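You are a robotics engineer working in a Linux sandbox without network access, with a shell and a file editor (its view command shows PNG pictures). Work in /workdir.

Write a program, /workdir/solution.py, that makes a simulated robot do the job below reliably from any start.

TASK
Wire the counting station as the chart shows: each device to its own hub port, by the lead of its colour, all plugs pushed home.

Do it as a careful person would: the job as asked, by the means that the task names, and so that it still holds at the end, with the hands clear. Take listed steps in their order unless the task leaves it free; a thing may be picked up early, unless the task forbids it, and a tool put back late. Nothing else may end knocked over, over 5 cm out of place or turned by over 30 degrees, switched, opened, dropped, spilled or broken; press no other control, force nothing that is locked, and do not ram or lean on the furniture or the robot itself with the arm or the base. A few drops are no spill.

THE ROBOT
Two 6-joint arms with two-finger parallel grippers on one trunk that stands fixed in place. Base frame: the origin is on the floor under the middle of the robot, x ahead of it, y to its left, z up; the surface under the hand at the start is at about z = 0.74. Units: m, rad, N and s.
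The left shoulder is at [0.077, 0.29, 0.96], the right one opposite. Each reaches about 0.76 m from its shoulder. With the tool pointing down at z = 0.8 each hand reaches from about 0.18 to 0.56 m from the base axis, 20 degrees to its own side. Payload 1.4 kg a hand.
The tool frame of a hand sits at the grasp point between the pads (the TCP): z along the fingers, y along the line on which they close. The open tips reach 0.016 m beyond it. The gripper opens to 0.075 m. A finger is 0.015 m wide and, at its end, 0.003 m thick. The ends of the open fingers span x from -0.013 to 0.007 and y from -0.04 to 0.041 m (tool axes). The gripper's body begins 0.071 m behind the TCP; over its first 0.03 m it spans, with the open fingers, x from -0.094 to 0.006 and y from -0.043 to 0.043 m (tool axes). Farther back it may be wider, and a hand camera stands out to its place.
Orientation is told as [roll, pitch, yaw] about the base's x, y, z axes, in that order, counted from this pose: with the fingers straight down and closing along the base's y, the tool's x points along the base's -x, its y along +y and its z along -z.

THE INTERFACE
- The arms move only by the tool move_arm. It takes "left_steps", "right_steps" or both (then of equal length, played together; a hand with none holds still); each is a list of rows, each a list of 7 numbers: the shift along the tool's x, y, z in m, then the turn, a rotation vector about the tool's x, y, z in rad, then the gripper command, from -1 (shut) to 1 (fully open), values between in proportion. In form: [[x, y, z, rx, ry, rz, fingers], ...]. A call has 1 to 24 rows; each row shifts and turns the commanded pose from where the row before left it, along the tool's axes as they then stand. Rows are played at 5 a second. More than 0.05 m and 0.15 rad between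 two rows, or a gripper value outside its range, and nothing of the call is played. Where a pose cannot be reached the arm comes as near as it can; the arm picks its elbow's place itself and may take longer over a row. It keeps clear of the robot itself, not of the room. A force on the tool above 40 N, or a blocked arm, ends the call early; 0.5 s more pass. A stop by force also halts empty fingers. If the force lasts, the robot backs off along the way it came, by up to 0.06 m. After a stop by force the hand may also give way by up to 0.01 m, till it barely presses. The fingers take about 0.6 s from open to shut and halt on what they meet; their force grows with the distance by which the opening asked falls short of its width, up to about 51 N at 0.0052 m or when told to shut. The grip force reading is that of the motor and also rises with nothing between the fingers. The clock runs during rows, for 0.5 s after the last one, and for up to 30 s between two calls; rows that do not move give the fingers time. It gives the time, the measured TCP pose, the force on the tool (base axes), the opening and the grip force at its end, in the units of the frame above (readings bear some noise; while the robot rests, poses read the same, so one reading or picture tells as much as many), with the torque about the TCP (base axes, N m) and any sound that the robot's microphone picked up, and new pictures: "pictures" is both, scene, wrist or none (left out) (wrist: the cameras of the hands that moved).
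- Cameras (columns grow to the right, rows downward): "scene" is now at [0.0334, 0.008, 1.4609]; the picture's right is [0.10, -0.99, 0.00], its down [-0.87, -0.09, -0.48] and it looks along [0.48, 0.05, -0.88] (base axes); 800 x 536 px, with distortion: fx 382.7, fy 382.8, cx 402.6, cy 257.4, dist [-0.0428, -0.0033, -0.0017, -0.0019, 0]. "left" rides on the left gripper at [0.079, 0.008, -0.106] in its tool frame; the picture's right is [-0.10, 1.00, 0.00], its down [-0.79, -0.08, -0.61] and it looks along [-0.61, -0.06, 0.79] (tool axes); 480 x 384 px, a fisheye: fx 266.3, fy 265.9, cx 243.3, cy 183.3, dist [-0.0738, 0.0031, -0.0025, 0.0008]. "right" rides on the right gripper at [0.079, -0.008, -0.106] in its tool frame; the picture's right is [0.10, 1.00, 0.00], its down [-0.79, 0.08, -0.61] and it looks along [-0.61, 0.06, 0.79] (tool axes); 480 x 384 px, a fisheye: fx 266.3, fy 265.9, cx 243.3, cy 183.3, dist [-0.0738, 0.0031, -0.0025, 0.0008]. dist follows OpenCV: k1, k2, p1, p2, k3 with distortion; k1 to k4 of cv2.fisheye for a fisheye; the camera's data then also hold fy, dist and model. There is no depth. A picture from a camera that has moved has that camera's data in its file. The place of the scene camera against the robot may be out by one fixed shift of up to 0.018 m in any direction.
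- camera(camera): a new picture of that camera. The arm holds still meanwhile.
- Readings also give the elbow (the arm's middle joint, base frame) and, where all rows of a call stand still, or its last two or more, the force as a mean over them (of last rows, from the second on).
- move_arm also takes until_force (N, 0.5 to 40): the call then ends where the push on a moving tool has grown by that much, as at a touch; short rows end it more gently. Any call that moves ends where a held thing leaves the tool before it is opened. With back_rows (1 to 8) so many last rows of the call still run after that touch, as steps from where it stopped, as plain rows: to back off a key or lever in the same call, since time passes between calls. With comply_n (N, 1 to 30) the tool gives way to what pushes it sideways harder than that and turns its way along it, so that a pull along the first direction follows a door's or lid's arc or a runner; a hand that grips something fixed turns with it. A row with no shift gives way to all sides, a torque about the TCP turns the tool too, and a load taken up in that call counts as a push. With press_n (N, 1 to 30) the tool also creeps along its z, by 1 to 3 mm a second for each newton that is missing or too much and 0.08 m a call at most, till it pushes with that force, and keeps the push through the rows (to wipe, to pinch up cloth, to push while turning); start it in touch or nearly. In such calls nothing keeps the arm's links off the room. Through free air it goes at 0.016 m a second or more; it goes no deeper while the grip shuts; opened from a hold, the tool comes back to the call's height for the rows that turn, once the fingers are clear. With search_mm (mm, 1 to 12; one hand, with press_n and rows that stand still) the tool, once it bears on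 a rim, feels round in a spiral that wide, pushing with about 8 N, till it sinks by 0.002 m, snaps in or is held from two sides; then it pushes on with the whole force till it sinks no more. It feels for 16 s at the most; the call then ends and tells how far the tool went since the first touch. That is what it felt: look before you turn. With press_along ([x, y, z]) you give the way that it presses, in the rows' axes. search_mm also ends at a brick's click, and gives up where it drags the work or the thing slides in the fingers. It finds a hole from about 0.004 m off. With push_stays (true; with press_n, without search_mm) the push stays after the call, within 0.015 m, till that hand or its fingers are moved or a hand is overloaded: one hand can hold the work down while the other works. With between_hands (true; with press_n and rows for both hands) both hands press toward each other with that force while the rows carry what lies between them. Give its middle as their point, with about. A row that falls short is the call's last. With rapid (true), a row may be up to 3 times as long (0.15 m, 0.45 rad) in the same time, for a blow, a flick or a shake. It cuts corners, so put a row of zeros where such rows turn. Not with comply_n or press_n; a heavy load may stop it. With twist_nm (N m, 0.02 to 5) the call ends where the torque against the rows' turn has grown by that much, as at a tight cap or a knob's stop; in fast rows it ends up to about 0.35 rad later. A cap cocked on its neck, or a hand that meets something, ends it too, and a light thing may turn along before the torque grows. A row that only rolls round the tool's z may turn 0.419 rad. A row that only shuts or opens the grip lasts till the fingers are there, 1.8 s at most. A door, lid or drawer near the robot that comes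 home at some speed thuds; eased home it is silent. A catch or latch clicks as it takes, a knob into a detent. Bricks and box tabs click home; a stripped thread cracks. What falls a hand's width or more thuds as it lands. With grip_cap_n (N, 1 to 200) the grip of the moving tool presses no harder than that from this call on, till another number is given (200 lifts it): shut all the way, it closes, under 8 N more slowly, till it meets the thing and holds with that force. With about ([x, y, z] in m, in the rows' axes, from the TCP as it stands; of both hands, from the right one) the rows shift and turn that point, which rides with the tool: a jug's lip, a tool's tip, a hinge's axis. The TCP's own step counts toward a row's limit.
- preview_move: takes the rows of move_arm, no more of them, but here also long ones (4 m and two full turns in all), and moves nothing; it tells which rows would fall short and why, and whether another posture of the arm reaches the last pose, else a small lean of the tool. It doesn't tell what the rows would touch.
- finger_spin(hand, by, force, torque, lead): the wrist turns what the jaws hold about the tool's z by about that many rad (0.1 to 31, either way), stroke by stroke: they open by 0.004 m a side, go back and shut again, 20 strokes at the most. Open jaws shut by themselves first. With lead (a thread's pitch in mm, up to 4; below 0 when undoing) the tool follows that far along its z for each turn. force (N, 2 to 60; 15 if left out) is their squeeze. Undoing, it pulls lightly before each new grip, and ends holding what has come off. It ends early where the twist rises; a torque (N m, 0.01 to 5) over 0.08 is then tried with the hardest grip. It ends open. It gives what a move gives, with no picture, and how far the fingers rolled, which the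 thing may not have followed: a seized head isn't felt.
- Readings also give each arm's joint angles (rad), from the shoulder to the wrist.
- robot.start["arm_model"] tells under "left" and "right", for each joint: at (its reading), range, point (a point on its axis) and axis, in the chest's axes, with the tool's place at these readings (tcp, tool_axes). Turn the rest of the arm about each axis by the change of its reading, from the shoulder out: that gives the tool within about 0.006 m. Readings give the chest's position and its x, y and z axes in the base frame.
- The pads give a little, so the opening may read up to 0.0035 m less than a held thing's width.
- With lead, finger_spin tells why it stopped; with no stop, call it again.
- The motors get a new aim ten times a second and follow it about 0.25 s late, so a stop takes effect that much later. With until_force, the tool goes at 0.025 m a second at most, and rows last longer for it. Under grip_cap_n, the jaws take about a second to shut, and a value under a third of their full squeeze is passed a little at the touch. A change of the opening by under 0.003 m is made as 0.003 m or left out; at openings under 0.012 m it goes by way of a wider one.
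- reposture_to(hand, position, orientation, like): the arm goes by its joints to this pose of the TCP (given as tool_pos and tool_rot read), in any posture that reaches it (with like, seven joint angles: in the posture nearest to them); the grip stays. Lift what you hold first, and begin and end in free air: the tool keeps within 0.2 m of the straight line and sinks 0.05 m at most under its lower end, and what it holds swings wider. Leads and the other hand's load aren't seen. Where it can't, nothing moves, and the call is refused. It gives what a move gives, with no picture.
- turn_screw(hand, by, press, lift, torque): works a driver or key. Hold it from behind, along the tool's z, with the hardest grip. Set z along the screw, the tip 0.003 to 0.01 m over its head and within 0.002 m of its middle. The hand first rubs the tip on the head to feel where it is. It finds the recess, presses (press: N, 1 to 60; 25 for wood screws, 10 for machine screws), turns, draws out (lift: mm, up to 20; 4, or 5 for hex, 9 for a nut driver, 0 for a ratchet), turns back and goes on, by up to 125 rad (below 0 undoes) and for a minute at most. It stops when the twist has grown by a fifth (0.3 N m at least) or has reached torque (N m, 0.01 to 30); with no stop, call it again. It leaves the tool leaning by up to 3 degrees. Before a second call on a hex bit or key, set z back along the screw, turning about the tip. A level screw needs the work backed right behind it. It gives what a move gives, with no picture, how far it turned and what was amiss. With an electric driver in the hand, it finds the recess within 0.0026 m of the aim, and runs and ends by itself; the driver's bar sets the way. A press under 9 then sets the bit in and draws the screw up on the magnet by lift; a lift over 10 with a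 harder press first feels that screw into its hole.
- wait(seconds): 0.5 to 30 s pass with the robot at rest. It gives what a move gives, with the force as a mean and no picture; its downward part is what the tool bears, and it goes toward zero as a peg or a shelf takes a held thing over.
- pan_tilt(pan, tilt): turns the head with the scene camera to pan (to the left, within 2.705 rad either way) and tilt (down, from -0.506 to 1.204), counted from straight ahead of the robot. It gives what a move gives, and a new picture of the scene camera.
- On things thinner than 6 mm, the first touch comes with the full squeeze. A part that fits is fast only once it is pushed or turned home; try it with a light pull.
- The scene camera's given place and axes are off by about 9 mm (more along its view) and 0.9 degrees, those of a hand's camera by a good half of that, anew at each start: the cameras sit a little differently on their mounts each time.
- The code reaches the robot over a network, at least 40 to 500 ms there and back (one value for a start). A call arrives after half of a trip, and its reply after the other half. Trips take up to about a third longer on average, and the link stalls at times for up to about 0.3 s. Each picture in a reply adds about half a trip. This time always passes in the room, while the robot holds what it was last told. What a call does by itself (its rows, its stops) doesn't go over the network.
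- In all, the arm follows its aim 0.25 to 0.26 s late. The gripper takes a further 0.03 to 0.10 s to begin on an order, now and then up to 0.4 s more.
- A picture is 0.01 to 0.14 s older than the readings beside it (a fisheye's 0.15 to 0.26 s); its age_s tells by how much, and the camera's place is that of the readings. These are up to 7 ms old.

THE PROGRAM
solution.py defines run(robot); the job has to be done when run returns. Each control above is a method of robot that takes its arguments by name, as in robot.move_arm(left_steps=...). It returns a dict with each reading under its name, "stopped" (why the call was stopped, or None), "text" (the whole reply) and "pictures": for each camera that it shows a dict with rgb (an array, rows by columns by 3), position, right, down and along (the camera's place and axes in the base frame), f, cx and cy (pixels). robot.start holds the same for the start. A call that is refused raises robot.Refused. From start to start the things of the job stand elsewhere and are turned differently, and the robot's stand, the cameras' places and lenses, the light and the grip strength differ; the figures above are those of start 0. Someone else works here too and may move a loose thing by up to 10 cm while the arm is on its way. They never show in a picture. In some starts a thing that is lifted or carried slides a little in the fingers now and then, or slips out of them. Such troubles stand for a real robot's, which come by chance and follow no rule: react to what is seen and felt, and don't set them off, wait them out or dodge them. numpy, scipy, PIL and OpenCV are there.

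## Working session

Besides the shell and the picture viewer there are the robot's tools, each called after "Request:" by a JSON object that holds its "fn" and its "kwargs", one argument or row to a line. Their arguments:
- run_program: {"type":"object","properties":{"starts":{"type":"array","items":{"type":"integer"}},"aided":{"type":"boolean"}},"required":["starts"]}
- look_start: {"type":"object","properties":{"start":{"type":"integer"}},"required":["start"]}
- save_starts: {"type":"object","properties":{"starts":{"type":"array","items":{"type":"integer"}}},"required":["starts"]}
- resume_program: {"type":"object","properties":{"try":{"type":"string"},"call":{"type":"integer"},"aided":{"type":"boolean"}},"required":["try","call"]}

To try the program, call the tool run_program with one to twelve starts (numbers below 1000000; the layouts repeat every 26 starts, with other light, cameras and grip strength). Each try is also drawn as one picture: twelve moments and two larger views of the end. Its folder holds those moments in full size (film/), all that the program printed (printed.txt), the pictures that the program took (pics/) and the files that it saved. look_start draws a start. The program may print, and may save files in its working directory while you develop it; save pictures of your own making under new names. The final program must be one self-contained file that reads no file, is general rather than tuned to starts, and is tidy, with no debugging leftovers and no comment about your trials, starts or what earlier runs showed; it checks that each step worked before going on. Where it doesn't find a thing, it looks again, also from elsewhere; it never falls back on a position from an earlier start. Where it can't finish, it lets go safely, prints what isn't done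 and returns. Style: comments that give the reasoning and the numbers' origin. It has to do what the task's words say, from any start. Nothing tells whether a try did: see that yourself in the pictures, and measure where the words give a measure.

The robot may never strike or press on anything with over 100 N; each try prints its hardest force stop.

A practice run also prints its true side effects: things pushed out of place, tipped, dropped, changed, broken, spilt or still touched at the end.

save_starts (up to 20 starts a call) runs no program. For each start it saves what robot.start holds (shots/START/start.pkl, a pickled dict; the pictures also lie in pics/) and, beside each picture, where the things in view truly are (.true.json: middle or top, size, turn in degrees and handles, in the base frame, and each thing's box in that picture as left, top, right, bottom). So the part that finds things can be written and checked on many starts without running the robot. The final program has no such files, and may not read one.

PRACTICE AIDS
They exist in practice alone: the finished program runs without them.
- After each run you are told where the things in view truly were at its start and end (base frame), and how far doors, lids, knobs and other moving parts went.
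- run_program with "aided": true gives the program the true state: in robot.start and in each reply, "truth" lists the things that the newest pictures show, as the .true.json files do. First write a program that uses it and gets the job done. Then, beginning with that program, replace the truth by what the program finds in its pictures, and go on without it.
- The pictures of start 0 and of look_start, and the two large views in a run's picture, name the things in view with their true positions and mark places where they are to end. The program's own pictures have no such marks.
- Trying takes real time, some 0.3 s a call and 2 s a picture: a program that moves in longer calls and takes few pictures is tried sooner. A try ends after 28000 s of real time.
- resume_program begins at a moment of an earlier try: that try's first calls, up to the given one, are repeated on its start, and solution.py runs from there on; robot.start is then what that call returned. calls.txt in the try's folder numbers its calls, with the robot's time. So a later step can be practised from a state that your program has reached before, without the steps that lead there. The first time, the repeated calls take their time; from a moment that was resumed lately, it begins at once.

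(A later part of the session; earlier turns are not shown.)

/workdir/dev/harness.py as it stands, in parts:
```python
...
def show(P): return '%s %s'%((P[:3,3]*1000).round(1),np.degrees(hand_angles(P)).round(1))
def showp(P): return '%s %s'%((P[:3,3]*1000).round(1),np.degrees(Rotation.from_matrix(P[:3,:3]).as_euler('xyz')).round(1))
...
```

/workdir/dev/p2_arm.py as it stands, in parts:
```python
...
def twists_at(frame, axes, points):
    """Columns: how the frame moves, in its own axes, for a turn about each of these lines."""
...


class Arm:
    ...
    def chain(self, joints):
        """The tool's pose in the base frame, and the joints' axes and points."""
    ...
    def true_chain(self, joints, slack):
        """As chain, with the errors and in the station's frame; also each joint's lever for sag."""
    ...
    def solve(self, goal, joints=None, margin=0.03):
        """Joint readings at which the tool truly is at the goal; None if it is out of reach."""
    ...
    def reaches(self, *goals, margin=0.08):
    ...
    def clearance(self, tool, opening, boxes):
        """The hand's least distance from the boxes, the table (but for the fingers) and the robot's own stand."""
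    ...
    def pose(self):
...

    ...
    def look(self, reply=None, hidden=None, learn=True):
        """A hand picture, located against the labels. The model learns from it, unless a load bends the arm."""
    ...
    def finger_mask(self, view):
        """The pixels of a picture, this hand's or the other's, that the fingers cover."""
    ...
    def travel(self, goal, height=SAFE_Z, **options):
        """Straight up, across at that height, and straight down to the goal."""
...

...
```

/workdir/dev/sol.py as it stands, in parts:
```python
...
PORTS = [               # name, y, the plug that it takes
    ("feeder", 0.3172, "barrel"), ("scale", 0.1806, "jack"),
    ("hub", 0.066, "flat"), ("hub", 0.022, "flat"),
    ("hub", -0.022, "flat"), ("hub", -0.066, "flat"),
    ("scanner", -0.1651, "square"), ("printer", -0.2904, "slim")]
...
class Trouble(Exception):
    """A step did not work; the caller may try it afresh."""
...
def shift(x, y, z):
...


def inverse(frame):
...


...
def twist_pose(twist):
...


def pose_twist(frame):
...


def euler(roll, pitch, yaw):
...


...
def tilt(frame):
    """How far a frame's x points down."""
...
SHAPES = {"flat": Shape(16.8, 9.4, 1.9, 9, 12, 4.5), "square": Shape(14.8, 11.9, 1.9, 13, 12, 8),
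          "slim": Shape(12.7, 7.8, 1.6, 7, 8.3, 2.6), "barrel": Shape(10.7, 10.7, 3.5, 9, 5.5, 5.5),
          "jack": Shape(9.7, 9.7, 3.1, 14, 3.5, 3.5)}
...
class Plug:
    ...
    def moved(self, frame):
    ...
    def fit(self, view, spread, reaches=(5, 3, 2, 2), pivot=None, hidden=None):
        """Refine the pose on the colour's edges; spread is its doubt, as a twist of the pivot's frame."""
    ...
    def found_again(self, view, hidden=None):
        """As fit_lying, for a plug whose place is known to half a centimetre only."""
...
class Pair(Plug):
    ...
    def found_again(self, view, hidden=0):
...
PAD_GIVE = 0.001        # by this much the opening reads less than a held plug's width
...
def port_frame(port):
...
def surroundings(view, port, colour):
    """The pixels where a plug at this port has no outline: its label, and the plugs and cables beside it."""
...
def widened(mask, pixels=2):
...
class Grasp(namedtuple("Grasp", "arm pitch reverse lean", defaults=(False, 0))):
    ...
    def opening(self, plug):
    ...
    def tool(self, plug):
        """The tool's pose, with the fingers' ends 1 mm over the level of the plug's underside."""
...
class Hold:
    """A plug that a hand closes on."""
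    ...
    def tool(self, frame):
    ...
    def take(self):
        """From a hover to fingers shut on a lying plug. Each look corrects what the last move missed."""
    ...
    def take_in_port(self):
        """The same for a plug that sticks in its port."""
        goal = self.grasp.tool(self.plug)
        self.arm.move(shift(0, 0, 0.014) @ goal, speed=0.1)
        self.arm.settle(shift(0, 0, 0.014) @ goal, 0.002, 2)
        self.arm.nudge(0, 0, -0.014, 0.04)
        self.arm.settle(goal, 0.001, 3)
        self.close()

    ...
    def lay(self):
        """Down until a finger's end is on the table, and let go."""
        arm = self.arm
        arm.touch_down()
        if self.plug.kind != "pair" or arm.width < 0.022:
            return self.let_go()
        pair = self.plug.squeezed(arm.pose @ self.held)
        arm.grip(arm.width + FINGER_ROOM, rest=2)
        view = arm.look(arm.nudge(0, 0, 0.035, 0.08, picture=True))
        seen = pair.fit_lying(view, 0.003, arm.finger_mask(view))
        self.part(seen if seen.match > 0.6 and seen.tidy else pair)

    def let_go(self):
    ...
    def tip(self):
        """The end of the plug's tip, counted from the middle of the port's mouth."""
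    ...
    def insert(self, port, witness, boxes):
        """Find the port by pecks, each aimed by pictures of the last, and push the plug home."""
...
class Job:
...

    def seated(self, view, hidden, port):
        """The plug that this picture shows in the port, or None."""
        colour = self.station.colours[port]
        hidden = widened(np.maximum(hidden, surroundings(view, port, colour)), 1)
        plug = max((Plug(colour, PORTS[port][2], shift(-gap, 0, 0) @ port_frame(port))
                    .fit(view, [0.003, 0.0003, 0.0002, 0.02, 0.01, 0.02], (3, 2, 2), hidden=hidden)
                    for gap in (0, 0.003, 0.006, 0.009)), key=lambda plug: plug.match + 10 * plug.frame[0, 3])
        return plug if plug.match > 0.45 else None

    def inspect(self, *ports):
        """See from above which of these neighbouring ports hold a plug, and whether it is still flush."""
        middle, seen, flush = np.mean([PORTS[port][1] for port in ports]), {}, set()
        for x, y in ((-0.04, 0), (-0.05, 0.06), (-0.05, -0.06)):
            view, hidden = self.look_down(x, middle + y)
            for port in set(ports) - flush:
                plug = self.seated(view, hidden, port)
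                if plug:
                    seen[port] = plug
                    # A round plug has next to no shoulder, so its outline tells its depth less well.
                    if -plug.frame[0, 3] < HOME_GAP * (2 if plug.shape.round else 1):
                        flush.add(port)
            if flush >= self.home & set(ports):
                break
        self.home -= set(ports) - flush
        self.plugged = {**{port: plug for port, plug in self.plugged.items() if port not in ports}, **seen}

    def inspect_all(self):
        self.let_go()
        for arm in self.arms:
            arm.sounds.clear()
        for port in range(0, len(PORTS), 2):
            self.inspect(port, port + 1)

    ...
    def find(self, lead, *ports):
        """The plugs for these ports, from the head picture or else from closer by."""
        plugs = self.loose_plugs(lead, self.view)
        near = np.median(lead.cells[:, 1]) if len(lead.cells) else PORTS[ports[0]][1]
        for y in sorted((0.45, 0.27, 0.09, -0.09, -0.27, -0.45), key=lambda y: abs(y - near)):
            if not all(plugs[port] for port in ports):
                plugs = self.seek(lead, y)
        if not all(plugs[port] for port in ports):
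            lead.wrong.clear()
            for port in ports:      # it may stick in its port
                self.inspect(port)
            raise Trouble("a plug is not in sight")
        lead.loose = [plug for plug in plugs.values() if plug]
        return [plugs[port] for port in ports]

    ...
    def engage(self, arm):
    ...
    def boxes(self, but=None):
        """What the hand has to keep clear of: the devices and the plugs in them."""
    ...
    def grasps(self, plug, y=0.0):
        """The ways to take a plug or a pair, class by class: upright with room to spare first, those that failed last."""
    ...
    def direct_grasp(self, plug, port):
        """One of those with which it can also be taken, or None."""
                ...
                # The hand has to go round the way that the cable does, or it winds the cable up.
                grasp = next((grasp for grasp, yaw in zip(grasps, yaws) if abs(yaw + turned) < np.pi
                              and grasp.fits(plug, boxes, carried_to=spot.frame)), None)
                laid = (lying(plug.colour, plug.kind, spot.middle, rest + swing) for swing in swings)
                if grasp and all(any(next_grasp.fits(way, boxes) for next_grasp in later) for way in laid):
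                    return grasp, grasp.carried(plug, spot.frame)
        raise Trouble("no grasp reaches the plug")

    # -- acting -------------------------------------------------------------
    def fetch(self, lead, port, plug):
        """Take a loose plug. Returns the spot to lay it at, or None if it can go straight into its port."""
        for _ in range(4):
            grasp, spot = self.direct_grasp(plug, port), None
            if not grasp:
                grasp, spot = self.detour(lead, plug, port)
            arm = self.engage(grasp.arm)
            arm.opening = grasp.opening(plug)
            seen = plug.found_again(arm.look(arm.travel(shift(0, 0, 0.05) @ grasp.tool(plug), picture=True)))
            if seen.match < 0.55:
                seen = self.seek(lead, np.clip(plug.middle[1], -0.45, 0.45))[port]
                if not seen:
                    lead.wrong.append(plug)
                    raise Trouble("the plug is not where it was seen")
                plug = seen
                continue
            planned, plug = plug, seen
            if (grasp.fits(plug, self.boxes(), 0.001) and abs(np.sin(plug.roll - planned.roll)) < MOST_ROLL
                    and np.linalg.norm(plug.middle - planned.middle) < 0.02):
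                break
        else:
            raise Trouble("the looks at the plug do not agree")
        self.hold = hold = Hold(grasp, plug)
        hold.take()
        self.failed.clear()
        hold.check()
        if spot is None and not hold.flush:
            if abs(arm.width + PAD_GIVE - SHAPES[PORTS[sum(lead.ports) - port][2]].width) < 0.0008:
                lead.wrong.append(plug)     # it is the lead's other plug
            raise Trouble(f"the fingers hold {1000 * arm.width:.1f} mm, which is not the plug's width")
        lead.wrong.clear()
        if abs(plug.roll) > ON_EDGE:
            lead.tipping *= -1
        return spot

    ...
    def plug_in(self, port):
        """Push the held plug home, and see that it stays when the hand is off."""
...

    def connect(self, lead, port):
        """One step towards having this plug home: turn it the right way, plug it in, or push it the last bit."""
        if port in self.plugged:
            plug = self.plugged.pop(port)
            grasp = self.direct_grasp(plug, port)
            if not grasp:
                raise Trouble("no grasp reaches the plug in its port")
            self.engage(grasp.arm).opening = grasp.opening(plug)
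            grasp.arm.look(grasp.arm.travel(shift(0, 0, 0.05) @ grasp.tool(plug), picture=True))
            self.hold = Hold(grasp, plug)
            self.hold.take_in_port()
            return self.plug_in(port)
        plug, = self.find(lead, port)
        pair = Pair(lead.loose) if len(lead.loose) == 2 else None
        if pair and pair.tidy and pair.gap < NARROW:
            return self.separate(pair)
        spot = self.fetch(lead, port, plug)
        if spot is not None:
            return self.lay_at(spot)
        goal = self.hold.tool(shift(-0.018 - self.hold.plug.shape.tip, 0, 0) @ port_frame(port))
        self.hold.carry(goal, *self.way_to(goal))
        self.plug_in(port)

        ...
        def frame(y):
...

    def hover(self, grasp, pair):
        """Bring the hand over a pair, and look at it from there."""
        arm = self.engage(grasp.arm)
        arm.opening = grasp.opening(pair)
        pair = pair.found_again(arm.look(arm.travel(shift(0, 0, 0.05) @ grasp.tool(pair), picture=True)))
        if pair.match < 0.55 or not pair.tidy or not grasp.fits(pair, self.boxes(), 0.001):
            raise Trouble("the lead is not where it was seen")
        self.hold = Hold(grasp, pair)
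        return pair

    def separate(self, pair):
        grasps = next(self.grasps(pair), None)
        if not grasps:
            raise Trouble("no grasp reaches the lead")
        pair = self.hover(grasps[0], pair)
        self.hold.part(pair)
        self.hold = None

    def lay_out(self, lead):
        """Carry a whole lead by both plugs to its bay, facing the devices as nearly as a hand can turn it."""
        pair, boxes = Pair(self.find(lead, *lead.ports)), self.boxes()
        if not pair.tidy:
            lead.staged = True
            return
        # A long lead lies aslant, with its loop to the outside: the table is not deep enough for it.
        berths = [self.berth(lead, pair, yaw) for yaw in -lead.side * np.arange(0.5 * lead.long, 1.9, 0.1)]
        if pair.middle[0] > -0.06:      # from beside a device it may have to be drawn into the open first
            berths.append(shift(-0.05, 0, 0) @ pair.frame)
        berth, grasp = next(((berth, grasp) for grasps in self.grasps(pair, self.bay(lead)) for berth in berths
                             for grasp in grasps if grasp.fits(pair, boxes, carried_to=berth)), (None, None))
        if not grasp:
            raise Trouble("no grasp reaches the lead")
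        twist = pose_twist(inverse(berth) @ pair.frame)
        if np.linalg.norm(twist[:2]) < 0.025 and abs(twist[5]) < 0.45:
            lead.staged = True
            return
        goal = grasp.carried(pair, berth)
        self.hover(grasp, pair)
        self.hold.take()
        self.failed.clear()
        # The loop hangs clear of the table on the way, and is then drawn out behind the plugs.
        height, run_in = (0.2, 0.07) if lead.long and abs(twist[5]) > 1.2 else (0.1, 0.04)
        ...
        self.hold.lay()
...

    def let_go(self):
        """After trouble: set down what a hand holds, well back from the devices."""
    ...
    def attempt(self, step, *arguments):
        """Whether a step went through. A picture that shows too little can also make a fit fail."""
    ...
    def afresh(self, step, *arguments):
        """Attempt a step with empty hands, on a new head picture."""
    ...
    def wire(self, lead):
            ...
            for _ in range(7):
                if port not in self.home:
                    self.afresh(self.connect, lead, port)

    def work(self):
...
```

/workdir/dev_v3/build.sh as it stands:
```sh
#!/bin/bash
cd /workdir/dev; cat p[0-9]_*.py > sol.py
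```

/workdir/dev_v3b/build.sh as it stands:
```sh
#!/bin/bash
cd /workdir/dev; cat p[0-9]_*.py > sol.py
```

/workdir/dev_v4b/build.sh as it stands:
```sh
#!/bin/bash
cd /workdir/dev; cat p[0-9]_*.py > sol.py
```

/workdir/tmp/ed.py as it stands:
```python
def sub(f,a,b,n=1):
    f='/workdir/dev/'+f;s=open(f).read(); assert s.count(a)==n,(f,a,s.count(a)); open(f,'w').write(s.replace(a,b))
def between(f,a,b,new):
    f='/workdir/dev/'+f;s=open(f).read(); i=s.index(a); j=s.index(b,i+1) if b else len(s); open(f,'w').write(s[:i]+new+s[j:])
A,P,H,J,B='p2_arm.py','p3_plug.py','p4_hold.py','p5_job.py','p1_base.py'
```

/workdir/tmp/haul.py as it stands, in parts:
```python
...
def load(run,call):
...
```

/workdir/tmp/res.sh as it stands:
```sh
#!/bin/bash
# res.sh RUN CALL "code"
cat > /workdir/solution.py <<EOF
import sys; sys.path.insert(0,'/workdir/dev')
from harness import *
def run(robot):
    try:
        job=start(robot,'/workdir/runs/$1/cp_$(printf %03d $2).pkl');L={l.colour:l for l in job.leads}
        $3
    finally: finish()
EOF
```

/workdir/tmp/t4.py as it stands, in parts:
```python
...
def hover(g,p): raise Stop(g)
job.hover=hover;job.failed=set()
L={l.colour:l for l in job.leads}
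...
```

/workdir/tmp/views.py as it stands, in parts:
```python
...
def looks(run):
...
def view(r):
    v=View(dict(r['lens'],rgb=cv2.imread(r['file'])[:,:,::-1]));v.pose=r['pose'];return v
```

View /workdir/tmp/b.png

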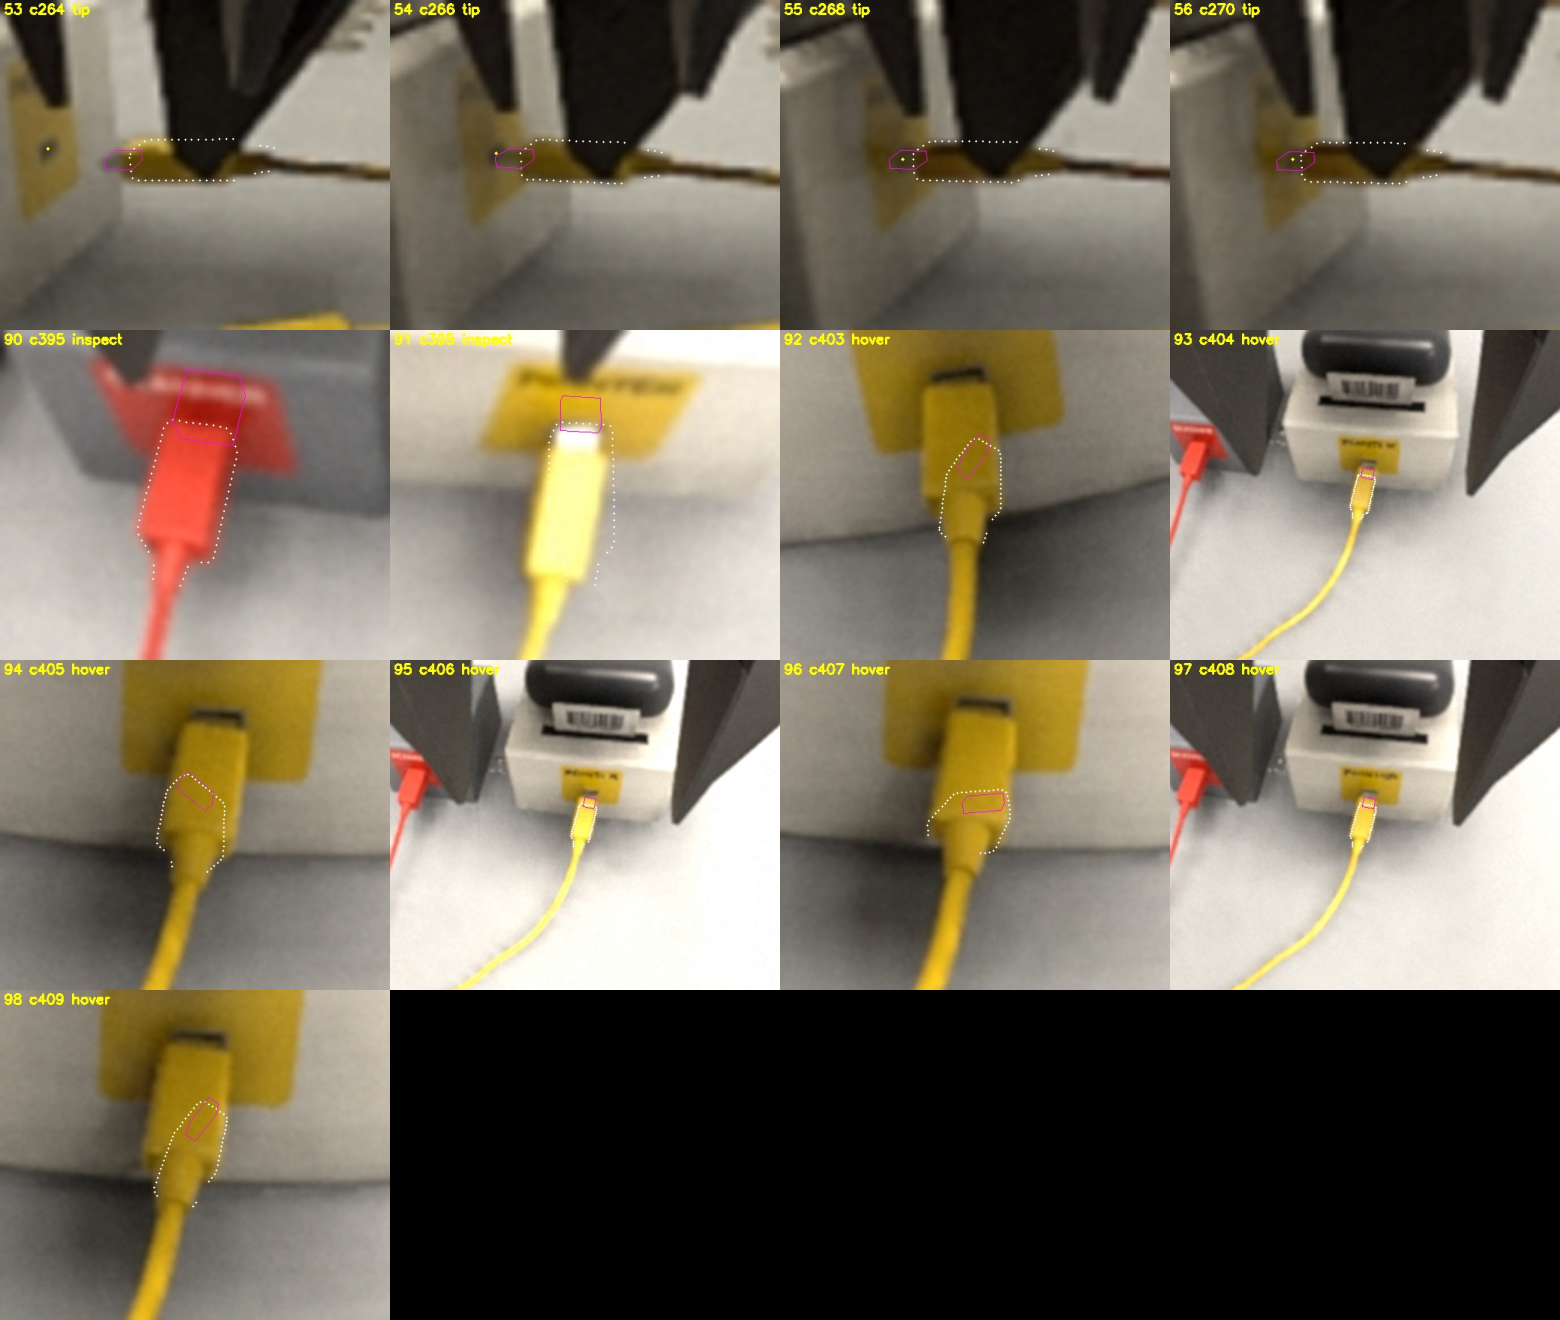

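```bash
cd /workdir; sed -n '/^ 39[5-9]/p;/^ 40[0-3]/p' runs/041_start36/log.txt | cut -c1-200; ls runs/041_start36/cp_39* runs/041_start36/cp_27*; cat > tmp/t15.py <<'EOF'
import sys;sys.path.insert(0,'/workdir/tmp')
from haul import *
job=load(sys.argv[1],int(sys.argv[2]));L={l.colour:l for l in job.leads}
class Stop(Exception): pass
def play(arm,rows,*a,**k):
    c=arm.command;j=arm.joints
    for i,r in enumerate(rows):
        c=c@twist_pose(np.asarray(r,float))
        for _ in range(20):
            t,ax,pt=arm.chain(j);J=twists_at(t,ax,pt);j=j+np.linalg.solve(J.T@J+1e-6*np.eye(6),J.T@pose_twist(inverse(t)@c))
        T=arm.true_chain(j,0)[0]
        print(i+1,show(T),'clear %.0f'%(1000*arm.clearance(T,arm.opening,job.boxes())),j.round(2),'sv %.3f'%np.linalg.svd(J)[1][-1])
    raise Stop
Arm.play=play
try: exec(sys.argv[3])
except Stop: pass
EOF
python3 tmp/t15.py 041_start36 398 "job.connect(L['yellow'],7)"
```

```text
 395   910   inspect 6 x 0.2 m0.88 marks 213
 395   910   inspect 7 none marks 213
 398   914 SURVEY home [0, 1, 2, 3, 4, 5, 6]
 398   914   sees radi yellow slim(  -5,-297, -11) s339 f0.76 m0.73
 398   914   detour right pitch -0.78 rev False lean 1 -> [ -80.6 -367.3   18.4] [ 18.5 -43.2 -64.1]
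 399   919    ! move_arm stopped in row 14 (right hand): the force on the tool passed its limit at 40 N (the readings are from after the stop); the commanded pose is now the measured one None []
 402   923 SURVEY home [0, 1, 2, 3, 4, 5, 6]
 402   923   sees radi yellow slim(  -5,-297, -11) s342 f0.77 m0.73
 402   923   detour right pitch -0.78 rev False lean 1 -> [ -80.6 -367.2   18.3] [ 18.5 -43.2 -64.2]
 403   929   hover yellow slim^-49(   2,-288,  -7) s0 f0.00 m0.42 tilt 2 off [6.8 8.3 3.3] marks 85
runs/041_start36/cp_278.pkl
runs/041_start36/cp_279.pkl
runs/041_start36/cp_398.pkl
   0     0   sees radi yellow slim(  -5,-297, -11) s339 f0.76 m0.73
   0     0   detour right pitch -0.78 rev False lean 1 -> [ -80.6 -367.3   18.4] [ 18.5 -43.2 -64.1]
1 [-240.2 -483.4  251.8] [ -1.7 -17.7   0.7] clear 140 [-0.84 -0.22  1.96  1.19  1.35 -0.82] sv 0.147
2 [-215.5 -462.9  240.5] [  0.6 -20.5  -2.1] clear 129 [-0.74 -0.23  2.02  1.1   1.32 -0.67] sv 0.147
3 [-190.9 -442.3  229.2] [  2.8 -23.4  -4.8] clear 117 [-0.65 -0.24  2.08  0.99  1.3  -0.52] sv 0.147
4 [-166.2 -421.7  217.8] [  5.1 -26.2  -7.6] clear 108 [-0.55 -0.24  2.14  0.87  1.3  -0.38] sv 0.149
5 [-141.6 -401.1  206.5] [  7.3 -29.  -10.4] clear 120 [-0.46 -0.23  2.2   0.73  1.3  -0.24] sv 0.152
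6 [-116.9 -380.6  195.2] [  9.5 -31.9 -13.1] clear 121 [-0.36 -0.21  2.25  0.58  1.32 -0.11] sv 0.157
7 [ -92.3 -360.   183.9] [ 11.8 -34.7 -15.9] clear 103 [-0.27 -0.17  2.29  0.43  1.36  0.01] sv 0.162
8 [ -67.6 -339.4  172.6] [ 14.  -37.6 -18.7] clear 85 [-0.18 -0.12  2.33  0.27  1.4   0.12] sv 0.166
9 [ -43.  -318.9  161.3] [ 16.3 -40.4 -21.5] clear 76 [-0.1  -0.05  2.35  0.11  1.46  0.22] sv 0.168
10 [ -18.3 -298.3  150. ] [ 18.5 -43.3 -24.2] clear 50 [-0.02  0.04  2.35 -0.05  1.52  0.3 ] sv 0.167
11 [ -18.3 -298.3  122.8] [ 18.5 -43.3 -24.2] clear 34 [-0.02  0.12  2.41 -0.18  1.52  0.3 ] sv 0.163
12 [ -18.3 -298.3   95.6] [ 18.5 -43.3 -24.2] clear 17 [-0.02  0.21  2.45 -0.31  1.52  0.3 ] sv 0.157
13 [ -18.3 -298.3   68.4] [ 18.5 -43.3 -24.2] clear 1 [-0.02  0.31  2.48 -0.44  1.52  0.3 ] sv 0.153
14 [ -18.3 -298.3   68.4] [ 18.5 -43.3 -24.2] clear 1 [-0.02  0.31  2.48 -0.44  1.52  0.3 ] sv 0.153
```

```bash
cd /workdir; awk '$1>=296 && $1<=335' runs/035_start38/log.txt | cut -c1-230; sed -n 308,316p runs/035_start38/calls.txt; grep -h "force on the tool" runs/03[45]*/log.txt runs/04*/log.txt | cut -c1-140
```

```text
 299   620 SURVEY home [1, 2, 4, 5, 6, 7]
 299   620   sees radi green flat( -68, 354, -58) s532 f0.83 m0.87 green barrel(-106, 332, -60) s368 f0.83 m0.83
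 300   626   hover green flat( -69, 355, -58) s0 f0.00 m0.81 tilt 8 off [-0.8  1.7  2. ] marks 126
 300   626   hover green barrel(-106, 330, -60) s0 f0.00 m0.90 tilt -1 off [ 0.8 -1.9  0.2] marks 126
 300   626   pair green pair( -86, 343, -59) s0 f0.00 m0.81 w 58.8 gap 31.1 True
 304   637   took left pitch -0.6 green pair( -85, 342, -59) s0 f0.00 m0.63 w 27.1 held [-9.6  0.  21.5] [-179.9  -34.4 -180. ] end in plug [-15.1  -0.   -3.7]
 304   637   carry left pair [-77.6 354.5  29. ] [  0.  -34.4 -28.6] (0.1,)
 309   646   part green flat( -72, 360, -30) s0 f0.00 m0.70 green barrel( -76, 346, -27) s0 f0.00 m0.78 gap 0.8
 312   651    ! move_arm stopped in row 2 (left hand): the force on the tool passed its limit at 40 N (the readings are from after the stop); the commanded pose is now the measured one None []
 319   659 SURVEY home [1, 2, 4, 5, 6, 7]
 319   659   sees radi green flat( -48, 362, -32) s563 f0.89 m0.88 green barrel( -63, 329, -24) s371 f0.87 m0.75
 320   659 SURVEY home [1, 2, 4, 5, 6, 7]
 320   659   sees radi green flat( -48, 362, -30) s567 f0.89 m0.88 green barrel( -63, 329, -24) s369 f0.87 m0.76
 321   667   hover green barrel( -64, 331, -23) s0 f0.00 m0.84 tilt 0 off [-1.8  1.6  0.5] marks 197
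 326   676   took left pitch -0.7 green barrel( -65, 331, -23) s0 f0.00 m0.58 w 9.7 held [-11.   0.  24.] [180.  -40.2 180. ] end in plug [-17.4   0.   -4.3]
 326   676   carry left barrel [-50.9 317.2  45.2] [  0.  -40.2   0. ] (0.048, False)
 331   684     tip barrel [-19.1   2.   -3.7] rpy [0.1 2.3 0.1] m0.76 end [-20.   -3.6] p-42.1 F [ 0. -0. -0.] marks 95
 333   687     tip barrel [-4.  -1.4 -0.3] rpy [ 0.2 -1.8 -0.3] m0.81 end [-21.4  -3.6] p-40.4 F [-1.  1.  0.] marks 93
 335   692     tip barrel [ 2.5  0.4 -0.2] rpy [ 0.1  0.9 -0.2] m0.78 end [-21.3  -3.7] p-41.2 F [-5. -0. -2.] marks 86
 335   692     push barrel 12
308 644.5 s move_arm
309 646.1 s move_arm
310 648.3 s move_arm
311 649.2 s move_arm
312 650.6 s move_arm
313 651.9 s move_arm
314 653.4 s move_arm
315 654.7 s move_arm
316 656.0 s move_arm
 340   695    ! move_arm stopped in row 4 (left hand): the force on the tool passed its limit at 40 N (the readings are from after the stop)
 322   610    ! move_arm stopped in row 17 (left hand): the force on the tool passed its limit at 40 N (the readings are from after the stop
 264   517    ! move_arm stopped in row 16 (right hand): the force on the tool passed its limit at 40 N (the readings are from after the sto
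 400   823    ! move_arm stopped in row 1 (left hand): the force on the tool passed its limit at 51 N (the readings are from after the stop)
 312   651    ! move_arm stopped in row 2 (left hand): the force on the tool passed its limit at 40 N (the readings are from after the stop)
 318   605    ! move_arm stopped in row 4 (left hand): the force on the tool passed its limit at 40 N (the readings are from after the stop)
 287   556    ! move_arm stopped in row 1 (right hand): the force on the tool passed its limit at 44 N (the readings are from after the stop
 349   690    ! move_arm stopped in row 1 (right hand): the force on the tool passed its limit at 56 N (the readings are from after the stop
 350   691    ! move_arm stopped in row 2 (right hand): the force on the tool passed its limit at 47 N (the readings are from after the stop
 399   919    ! move_arm stopped in row 14 (right hand): the force on the tool passed its limit at 40 N (the readings are from after the sto
Setback: the right arm stopped (stopped in row 14 (right hand): the force on the tool passed its limit at 40 N (the readings are from after 
 425  1012    ! move_arm stopped in row 14 (right hand): the force on the tool passed its limit at 40 N (the readings are from after the sto
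Setback: the right arm stopped (stopped in row 14 (right hand): the force on the tool passed its limit at 40 N (the readings are from after 
 524  1385    ! move_arm stopped in row 12 (right hand): the force on the tool passed its limit at 40 N (the readings are from after the sto
Setback: the right arm stopped (stopped in row 12 (right hand): the force on the tool passed its limit at 40 N (the readings are from after 
 532  1413    ! move_arm stopped in row 12 (right hand): the force on the tool passed its limit at 40 N (the readings are from after the sto
Setback: the right arm stopped (stopped in row 12 (right hand): the force on the tool passed its limit at 40 N (the readings are from after 
```

```bash
cd /workdir; cat > tmp/e4.py <<'EOF'
import sys; sys.path.insert(0,'/workdir/tmp')
from ed import *
between(J,"    def seated(self, view, hidden, port):","    def inspect(self, *ports):",'''    def seated(self, view, hidden, port):
        """The plug that this picture shows in the port, or None. One that has slipped from the hand may hang by its tip."""
        colour, kind, mouth = self.station.colours[port], PORTS[port][2], port_frame(port)
        hidden = widened(np.maximum(hidden, surroundings(view, port, colour)), 1)

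        def trial(gap, droop, yaw, spread):
            pivot = mouth @ pose(euler(0, -droop, yaw))
            return Plug(colour, kind, pivot @ shift(-gap, 0, 0)).fit(view, spread, (3, 2, 2), pivot, hidden)

        plug = max((trial(gap, 0, 0, [0.003, 0.0003, 0.0002, 0.02, 0.01, 0.02]) for gap in (0, 0.003, 0.006, 0.009)),
                   key=lambda plug: plug.match + 10 * plug.frame[0, 3])
        if plug.match < 0.75:
            hanging = max((trial(SHAPES[kind].tip * out, droop, yaw, [0.001, 0.0005, 0.0005, 0.1, 0.1, 0.1])
                           for out, droop, yaw in product((0.4, 0.8), (0.1, 0.3, 0.5, 0.7), (0, -0.2, 0.2))),
                          key=lambda plug: plug.support)
            if hanging.match > max(0.6, plug.match + 0.15):
                return hanging
        return plug if plug.match > 0.45 else None

''')
sub(J,'''        middle, seen, flush = np.mean(''','''        self.let_go()
        middle, seen, flush = np.mean(''')
sub(J,'''    def inspect_all(self):
        self.let_go()
''','''    def inspect_all(self):
''')
sub(J,'''            for port in ports:      # it may stick in its port
                self.inspect(port)
''','')
sub(J,'''                if port not in self.home:
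                    self.afresh(self.connect, lead, port)
''','''                if port not in self.home and not self.afresh(self.connect, lead, port):
                    self.attempt(self.inspect, port)    # the plug may have stayed in the port
''')
sub(J,'''    # -- acting -------------------------------------------------------------
''','''    # -- acting -------------------------------------------------------------
    def hover(self, grasp, plug):
        """A picture from 5 cm over a grasp; a little aside where a device is close, since only this picture makes the aim exact."""
        arm = self.engage(grasp.arm)
        arm.opening = grasp.opening(plug)
        goals = [shift(x, y, 0.05) @ grasp.tool(plug) for x, y in ((0, 0), (-0.01, 0), (0, 0.01), (0, -0.01))]
        goal = max(goals, key=lambda goal: (arm.reaches(goal, margin=0.04),
                                            min(arm.clearance(goal, arm.opening, self.boxes()), 0.01)))
        return arm.look(arm.travel(goal, picture=True))

''')
sub(J,'''            arm = self.engage(grasp.arm)
            arm.opening = grasp.opening(plug)
            seen = plug.found_again(arm.look(arm.travel(shift(0, 0, 0.05) @ grasp.tool(plug), picture=True)))
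''','''            seen = plug.found_again(self.hover(grasp, plug))
''')
sub(J,'''        if spot is None and not hold.flush:
            if abs(arm.width + PAD_GIVE''','''        if spot is None and not hold.flush:
            if abs(grasp.arm.width + PAD_GIVE''')
sub(J,"{1000 * arm.width:.1f}","{1000 * grasp.arm.width:.1f}")
between(J,"    def connect(self, lead, port):","        plug, = self.find(lead, port)",'''    def retake(self, port):
        """A plug sticks in its port but is not home: push it on if it is straight, else draw it out and lay it down."""
        level = self.plugged.pop(port).moved(shift(-0.003, 0, 0) @ port_frame(port))
        grasp = self.direct_grasp(level, port)
        if not grasp:
            raise Trouble("no grasp reaches the plug in its port")
        view = self.hover(grasp, level)
        plug = self.seated(view, grasp.arm.finger_mask(view), port)
        if not plug:
            raise Trouble("the plug is not in its port after all")
        # The hand cannot pitch back with a drooping plug: its camera would be in the table.
        self.hold = Hold(grasp._replace(pitch=grasp.pitch - tilt(plug.frame)), plug)
        self.hold.take_in_port()
        if abs(tilt(plug.frame)) > 0.15:
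            return self.let_go()
        self.plug_in(port)

    def connect(self, lead, port):
        """One step towards having this plug home: turn it the right way, plug it in, or push it the last bit."""
        if port in self.plugged:
            return self.retake(port)
''')
between(J,"    def hover(self, grasp, pair):","        if pair.match < 0.55 or not pair.tidy",'''    def approach(self, grasp, pair):
        """Bring the hand over a pair, and see from there that the grasp still suits it."""
        pair = pair.found_again(self.hover(grasp, pair))
''')
sub(J,"pair = self.hover(grasps[0], pair)","pair = self.approach(grasps[0], pair)")
sub(J,"        self.hover(grasp, pair)\n        self.hold.take()","        self.approach(grasp, pair)\n        self.hold.take()")
sub(H,'''        """The same for a plug that sticks in its port."""
        goal = self.grasp.tool(self.plug)
''','''        """The same for a plug that sticks in its port. No table stops the fingers there, so they go well past it."""
        goal = shift(0, 0, -0.003) @ self.grasp.tool(self.plug)
''')
EOF
python3 tmp/e4.py; bash dev/build.sh; sed -i 's/^job.hover=hover/job.approach=hover/' tmp/t4.py; cat > tmp/t16.py <<'EOF'
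import sys;sys.path.insert(0,'/workdir/tmp')
from haul import *
run='041_start36';job=load(run,398)
R=looks(run)
for r in R:
    if r['call'] in (395,403,404,405,406,407,409,414,466):
        v=view(r);arm=job.arms[r['side']=='right'];G['calls']=r['call']
        p=job.seated(v,0*v.value,7)
        print(r['call'],p and (showp(p.frame),round(p.match,2),(p.middle*1000).round(1)))
EOF
python3 tmp/t16.py
```

```text
Traceback (most recent call last):
  File "/workdir/tmp/t16.py", line 8, in <module>
    p=job.seated(v,0*v.value,7)
  File "/workdir/dev/harness.py", line 28, in g
    if after: after(self,r,*a,**k)
              ~~~~~^^^^^^^^^^^^^^^
  File "/workdir/dev/harness.py", line 103, in a_insp
    say('  inspect',port,'none' if p is None else 'x %.1f m%.2f'%(p.frame[0,3]*1000,p.match),'marks',v.marks)
                                                                                                     ^^^^^^^
AttributeError: 'View' object has no attribute 'marks'. Did you mean: 'masks'?
```

```bash
cd /workdir; sed -i "s/v.pose=r\['pose'\];return v/v.pose=r['pose'];v.marks=0;return v/" tmp/views.py; python3 tmp/t16.py | grep -v inspect; rm -f tmp/ov_*.jpg
```

```text
395 ('[  -4.6 -289.8   32.5] [  9.9 -19.   -6.3]', np.float64(0.9), array([ -17.7, -288.4,   27.9]))
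403 ('[  -4.4 -289.6   32.6] [ -5.5 -25.2  -7.7]', np.float64(0.85), array([ -16.9, -287.9,   26.6]))
404 ('[  -6.8 -289.6   34. ] [ 0.   0.1 -3.5]', np.float64(0.91), array([ -20.7, -288.8,   34.1]))
405 ('[  -4.7 -289.8   32.4] [-11.9 -24.8  -7.7]', np.float64(0.88), array([ -17.3, -288.1,   26.6]))
406 ('[  -6.7 -289.5   34. ] [-0.4  0.1 -4. ]', np.float64(0.87), array([ -20.7, -288.5,   34.1]))
407 ('[  -5.2 -289.8   32.2] [ -5.7 -21.2  -7.2]', np.float64(0.86), array([ -18.1, -288.1,   27.1]))
409 ('[  -2.6 -290.2   32.7] [-12.5 -30.5  -8.5]', np.float64(0.81), array([ -14.5, -288.4,   25.6]))
414 ('[  -4.2 -289.7   32.7] [ -5.7 -25.7  -7.9]', np.float64(0.91), array([ -16.7, -288. ,   26.6]))
466 ('[  -5.  -289.8   33.2] [  5.9 -11.5  -8.3]', np.float64(0.9), array([ -18.6, -287.8,   30.4]))
```

```bash
cd /workdir; sed -i 's/\[0.001, 0.0005, 0.0005, 0.1, 0.1, 0.1\]/[0.001, 0.0005, 0.0005, 0.03, 0.1, 0.1]/' dev/p5_job.py; bash dev/build.sh; bash tmp/res.sh 041_start36 278 "G['limit']=278+100; job.inspect(7); job.wire(L['yellow']); job.clear_hands(); job.report()"
```

```text
(no output)
```

Request:
{"fn": "resume_program", "kwargs": {
  "try": "041_start36",
  "call": 278
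}}

```text
start 36: the program ran to its end; ended at 792 s after 72 calls; force stops 0; side effects: none; picture: runs/042_start36/film.png
truly, at the start (base frame, m): green lead middle [0.442, 0.389, 0.742]; green flat plug middle [0.31, 0.333, 0.745], turned 87.0 degrees; green barrel plug middle [0.313, 0.381, 0.745], turned 86.0 degrees; blue lead middle [0.432, -0.169, 0.742]; blue flat plug middle [0.38, -0.097, 0.745], turned 33.0 degrees; blue jack plug middle [0.419, -0.069, 0.745], turned 33.0 degrees; red lead middle [0.418, 0.247, 0.742]; red flat plug middle [0.391, 0.159, 0.745], turned 146.0 degrees; red square plug middle [0.35, 0.184, 0.746], turned 146.0 degrees; yellow lead middle [0.527, -0.425, 0.742]; yellow flat plug middle [0.395, -0.448, 0.745], turned 89.0 degrees; yellow slim plug middle [0.397, -0.4, 0.744], turned 89.0 degrees
truly, at the end (base frame, m): green lead middle [0.442, 0.389, 0.742]; green flat plug middle [0.31, 0.333, 0.745], turned 87.0 degrees; green barrel plug middle [0.313, 0.381, 0.745], turned 86.0 degrees; blue lead middle [0.373, 0.132, 0.763]; blue flat plug middle [0.446, 0.076, 0.776], turned -90.0 degrees; blue jack plug middle [0.448, 0.19, 0.776], turned -90.0 degrees; red lead middle [0.361, -0.108, 0.761]; red flat plug middle [0.446, -0.056, 0.775], turned -90.0 degrees; red square plug middle [0.448, -0.155, 0.776], turned -90.0 degrees; yellow lead middle [0.335, -0.146, 0.756]; yellow flat plug middle [0.446, -0.012, 0.775], turned -90.0 degrees; yellow slim plug middle [0.444, -0.28, 0.776], turned -90.0 degrees; blank block middle [0.378, -0.591, 0.75], turned -13.0 degrees; letter f block middle [0.376, -0.649, 0.752], turned -78.0 degrees; figure five block middle [0.436, -0.591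, 0.752], turned -84.0 degrees; letter r block middle [0.439, -0.644, 0.752], turned -76.0 degrees
```

```bash
cd /workdir; cut -c1-175 runs/042_start36/log.txt | head -40; sed -n '/^ 22[0-9]/p;/^ 23[0-9]/p;/^ 24[0-9]/p' runs/041_start33/log.txt | cut -c1-170;  python3 tmp/t7.py 041 | grep -v "n 4\|n 5" | cut -c1-200
```

```text
 279   627   inspect 7 x -4.9 m0.80 marks 209
 282   630 SURVEY home [1, 2, 5, 6]
 283   635   inspect 7 x -7.6 m0.91 marks 117
 294   652     tip slim [-0.6 -0.4 -0.7] rpy [ 0.1 -0.1  2.8] m0.54 end [-19.5  -6.7] p-39.7 F [ 0. -0. -1.] marks 127
 296   658     tip slim [-2.2  1.8 -2.7] rpy [-0.  -1.1  0.3] m0.68 end [-20.2  -5. ] p-37.4 F [-8.  0.  1.] marks 126
 298   664     tip slim [-1.1  1.5 -1.7] rpy [ 0.1 -0.9  0.5] m0.71 end [-21.3  -4.3] p-35.3 F [-8. -0.  3.] marks 125
 300   670     tip slim [-0.9  0.1 -0.5] rpy [0.1 0.9 0.5] m0.65 end [-21.3  -4.2] p-35.1 F [-5.  0. -2.] marks 125
 300   670     push slim 12
 302   675     tip slim [-1.2  0.2 -0.5] rpy [0.  0.3 0.5] m0.74 end [-21.4  -3.9] p-34.8 F [-1. -0. -2.] marks 125
 304   680     tip slim [-1.2 -0.4  1.2] rpy [-0.1  1.4  0.5] m0.76 end [-21.4  -4. ] p-35.2 F [-9.  0.  2.] marks 126
 306   687     tip slim [-0.5  0.5 -0.7] rpy [0.1 1.2 0.6] m0.73 end [-21.5  -3.7] p-35.3 F [-7. -1.  1.] marks 124
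 308   693     tip slim [ 0.  -0.9 -0.6] rpy [0.2 1.5 0.5] m0.70 end [-21.5  -3.7] p-35.8 F [-8.  0.  0.] marks 126
 310   699     tip slim [-0.5 -0.5 -0.8] rpy [0.1 1.6 0.5] m0.71 end [-21.5  -3.9] p-36.2 F [-7. -0. -1.] marks 124
 310   699     push slim 12
 312   703     tip slim [-0.7 -0.6 -0.5] rpy [0.2 0.7 0.3] m0.77 end [-21.5  -3.8] p-36.1 F [-2. -0. -3.] marks 125
 312   703     push slim 19
 314   710     tip slim [ 2.7 -0.8 -0.4] rpy [0.4 0.1 0.4] m0.71 end [-21.6  -3.8] p-36.5 F [ 2.  0. -7.] marks 124
 314   710     push slim 25
 315   715    ! move_arm stopped in row 18 (right hand): the arm was blocked; the commanded pose is now the measured one snap []
 321   728   inspect 7 x -0.0 m0.82 marks 212
 324   732 SURVEY home [1, 2, 5, 6, 7]
 324   732   sees radi yellow flat( -70,-237,  16) s469 f0.76 m0.88
 325   738   hover yellow flat( -72,-237,  18) s0 f0.00 m0.96 tilt 1 off [-1.9 -0.4  0.4] marks 232
 330   747   took right pitch (-0.7, False, 0) yellow flat( -73,-238,  18) s0 f0.00 m0.92 w 15.8 held [-12.1   0.   24.1] [180.  -40.1 180. ] end in plug [-18.3   0.   -4.8]
 330   747   carry right flat [-51.8 -22.   44.7] [  0.  -40.1   0. ] (0.085, True)
 335   757     tip flat [-14.8   1.3   0.5] rpy [ 0.3 -0.  -0.1] m0.87 end [-20.9  -4.8] p-40.0 F [-0.  0.  1.] marks 176
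 337   760     tip flat [-6.7  1.  -0.1] rpy [ 0.1  0.9 -0.1] m0.79 end [-21.1  -4.4] p-41.1 F [-0. -0. -1.] marks 138
 339   765     tip flat [ 2.9 -0.5 -0.1] rpy [-0.3  0.2 -0.1] m0.88 end [-21.1  -3.8] p-41.3 F [-6. -1. -1.] marks 123
 339   765     push flat 12
 341   769     tip flat [ 4.7 -0.4 -0.5] rpy [-0.1  0.4  0. ] m0.86 end [-21.1  -3.8] p-41.6 F [-2.  1. -0.] marks 120
 341   769     push flat 19
 342   775    ! move_arm None snap []
 348   786   inspect 4 x -0.4 m0.74 marks 328
Not plugged home: the green lead at the feeder, the green lead at the hub.
 350   792 END home [1, 2, 4, 5, 6, 7] cpu 8 MB 176
 224   489 SURVEY home [1, 2, 5, 6]
 224   489   sees radi yellow flat(-106,-235,  68) s419 f0.64 m0.94 yellow slim^-90(-229,-399,-109) s347 f0.89 m0.53
 225   489 SURVEY home [1, 2, 5, 6]
 225   489   sees radi yellow flat(-106,-235,  68) s425 f0.65 m0.94 yellow slim^-90(-229,-399,-109) s346 f0.89 m0.52
 225   489   detour right pitch -0.3 rev False lean 0 -> [ -96.2 -337.3   15.1] [ 47.1 -11.9 -21.4]
 226   500   hover yellow slim^-67(-226,-392,-114) s0 f0.00 m0.46 tilt 0 off [3.1 7.2 0.7] marks 0
 227   507   sees fish yellow flat(-107,-234,  69) s675 f0.90 m0.97 yellow slim( -68,-250,  69) s529 f0.87 m0.98
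 228   514   hover yellow slim( -69,-251,  69) s0 f0.00 m0.93 tilt -1 off [-0.7 -0.7  0.1] marks 171
 233   523   took right pitch (-0.7, False, 0) yellow slim( -70,-252,  69) s0 f0.00 m0.92 w 11.8 held [-11.3   0.   25.3] [180.  -40.2 180. ] end in plug [-18.5   0.   -3
 233   523   carry right slim [ -50.  -290.4   46.1] [  0.  -40.2   0. ] (0.048, False)
 238   533     tip slim [-18.6  -1.2  -2.4] rpy [0.3 2.3 0.1] m0.90 end [-20.   -3.1] p-42.0 F [ 1. -2.  0.] marks 145
 240   536     tip slim [-4.7  1.8 -0.6] rpy [0.  0.4 0.2] m0.89 end [-20.2  -3.3] p-42.3 F [-0. -0.  1.] marks 133
 242   541     tip slim [ 1.7  0.5 -0.6] rpy [0.  0.2 0.1] m0.88 end [-20.2  -3.2] p-42.3 F [-5. -1. -2.] marks 130
 242   541     push slim 12
 244   545     tip slim [ 2.5  0.5 -0.5] rpy [0.1 0.  0.2] m0.89 end [-20.3  -3.2] p-42.3 F [-3.  0. -0.] marks 125
 244   545     push slim 19
 246   552     tip slim [ 3.8 -0.2 -0.1] rpy [ 0.  -0.4 -0. ] m0.86 end [-20.3  -3.1] p-42.1 F [-0. -0. -3.] marks 122
 246   552     push slim 25
 247   558    ! move_arm stopped in row 24 (right hand): the arm was blocked; the commanded pose is now the measured one snap []
runs/041_start15/log.txt
   204 yellow slim   n10 (-2.2  0.9  -0.3 m0.84) (-3.1  1.1  -0.4 m0.85) (-3.2  1.2  -0.3 m0.86) (-3.4  7.5  -2.6 m0.62) snap [12, 12, 19, 25, 12, 19]
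runs/041_start16/log.txt
   323 green  barrel n 9 (-0.1  0.0  -2.1 m0.90) (-0.2  0.2  -1.3 m0.83) (-0.2  0.2  -1.8 m0.80) (-2.4  2.1  -2.7 m0.69) snap [12, 19, 25, 12, 19, 25]
runs/041_start17/log.txt
   172 blue   flat   n 6 (-1.4  1.4   0.9 m0.88) (-2.0  1.2   1.8 m0.85) (-2.1  1.2   2.3 m0.88) (-2.1  1.5   1.4 m0.97) snap [12, 12, 19]
   302 yellow flat   n 7 (-2.7  0.2  -0.6 m0.85) (-3.5  0.6  -0.8 m0.85) (-3.5  0.7  -1.3 m0.95) (-3.5  0.8  -1.9 m0.92) snap [12, 12, 19]
runs/041_start33/log.txt
   261 yellow flat   n13 (-1.8 -1.0  -0.9 m0.82) (-2.3 -0.9  -0.7 m0.74) (-2.3 -0.8  -0.7 m0.76) (-2.7 -0.8  -1.2 m0.82) snap [12, 12, 12, 12, 19]
runs/041_start36/log.txt
   156 blue   flat   n 6 (-2.3 -0.6   0.3 m0.93) (-4.3 -0.9   0.4 m0.89) (-4.3 -0.6   0.1 m0.88) (-4.3 -0.5   0.4 m0.90) snap [12, 12, 19]
runs/041_start37/log.txt
   278 yellow flat   n 7 (-1.3  0.0   0.0 m0.83) (-1.9 -0.1  -0.1 m0.73) (-1.9 -0.1  -0.8 m0.82) (-2.0 -0.4  -1.3 m0.78) snap [12, 12, 19]
```

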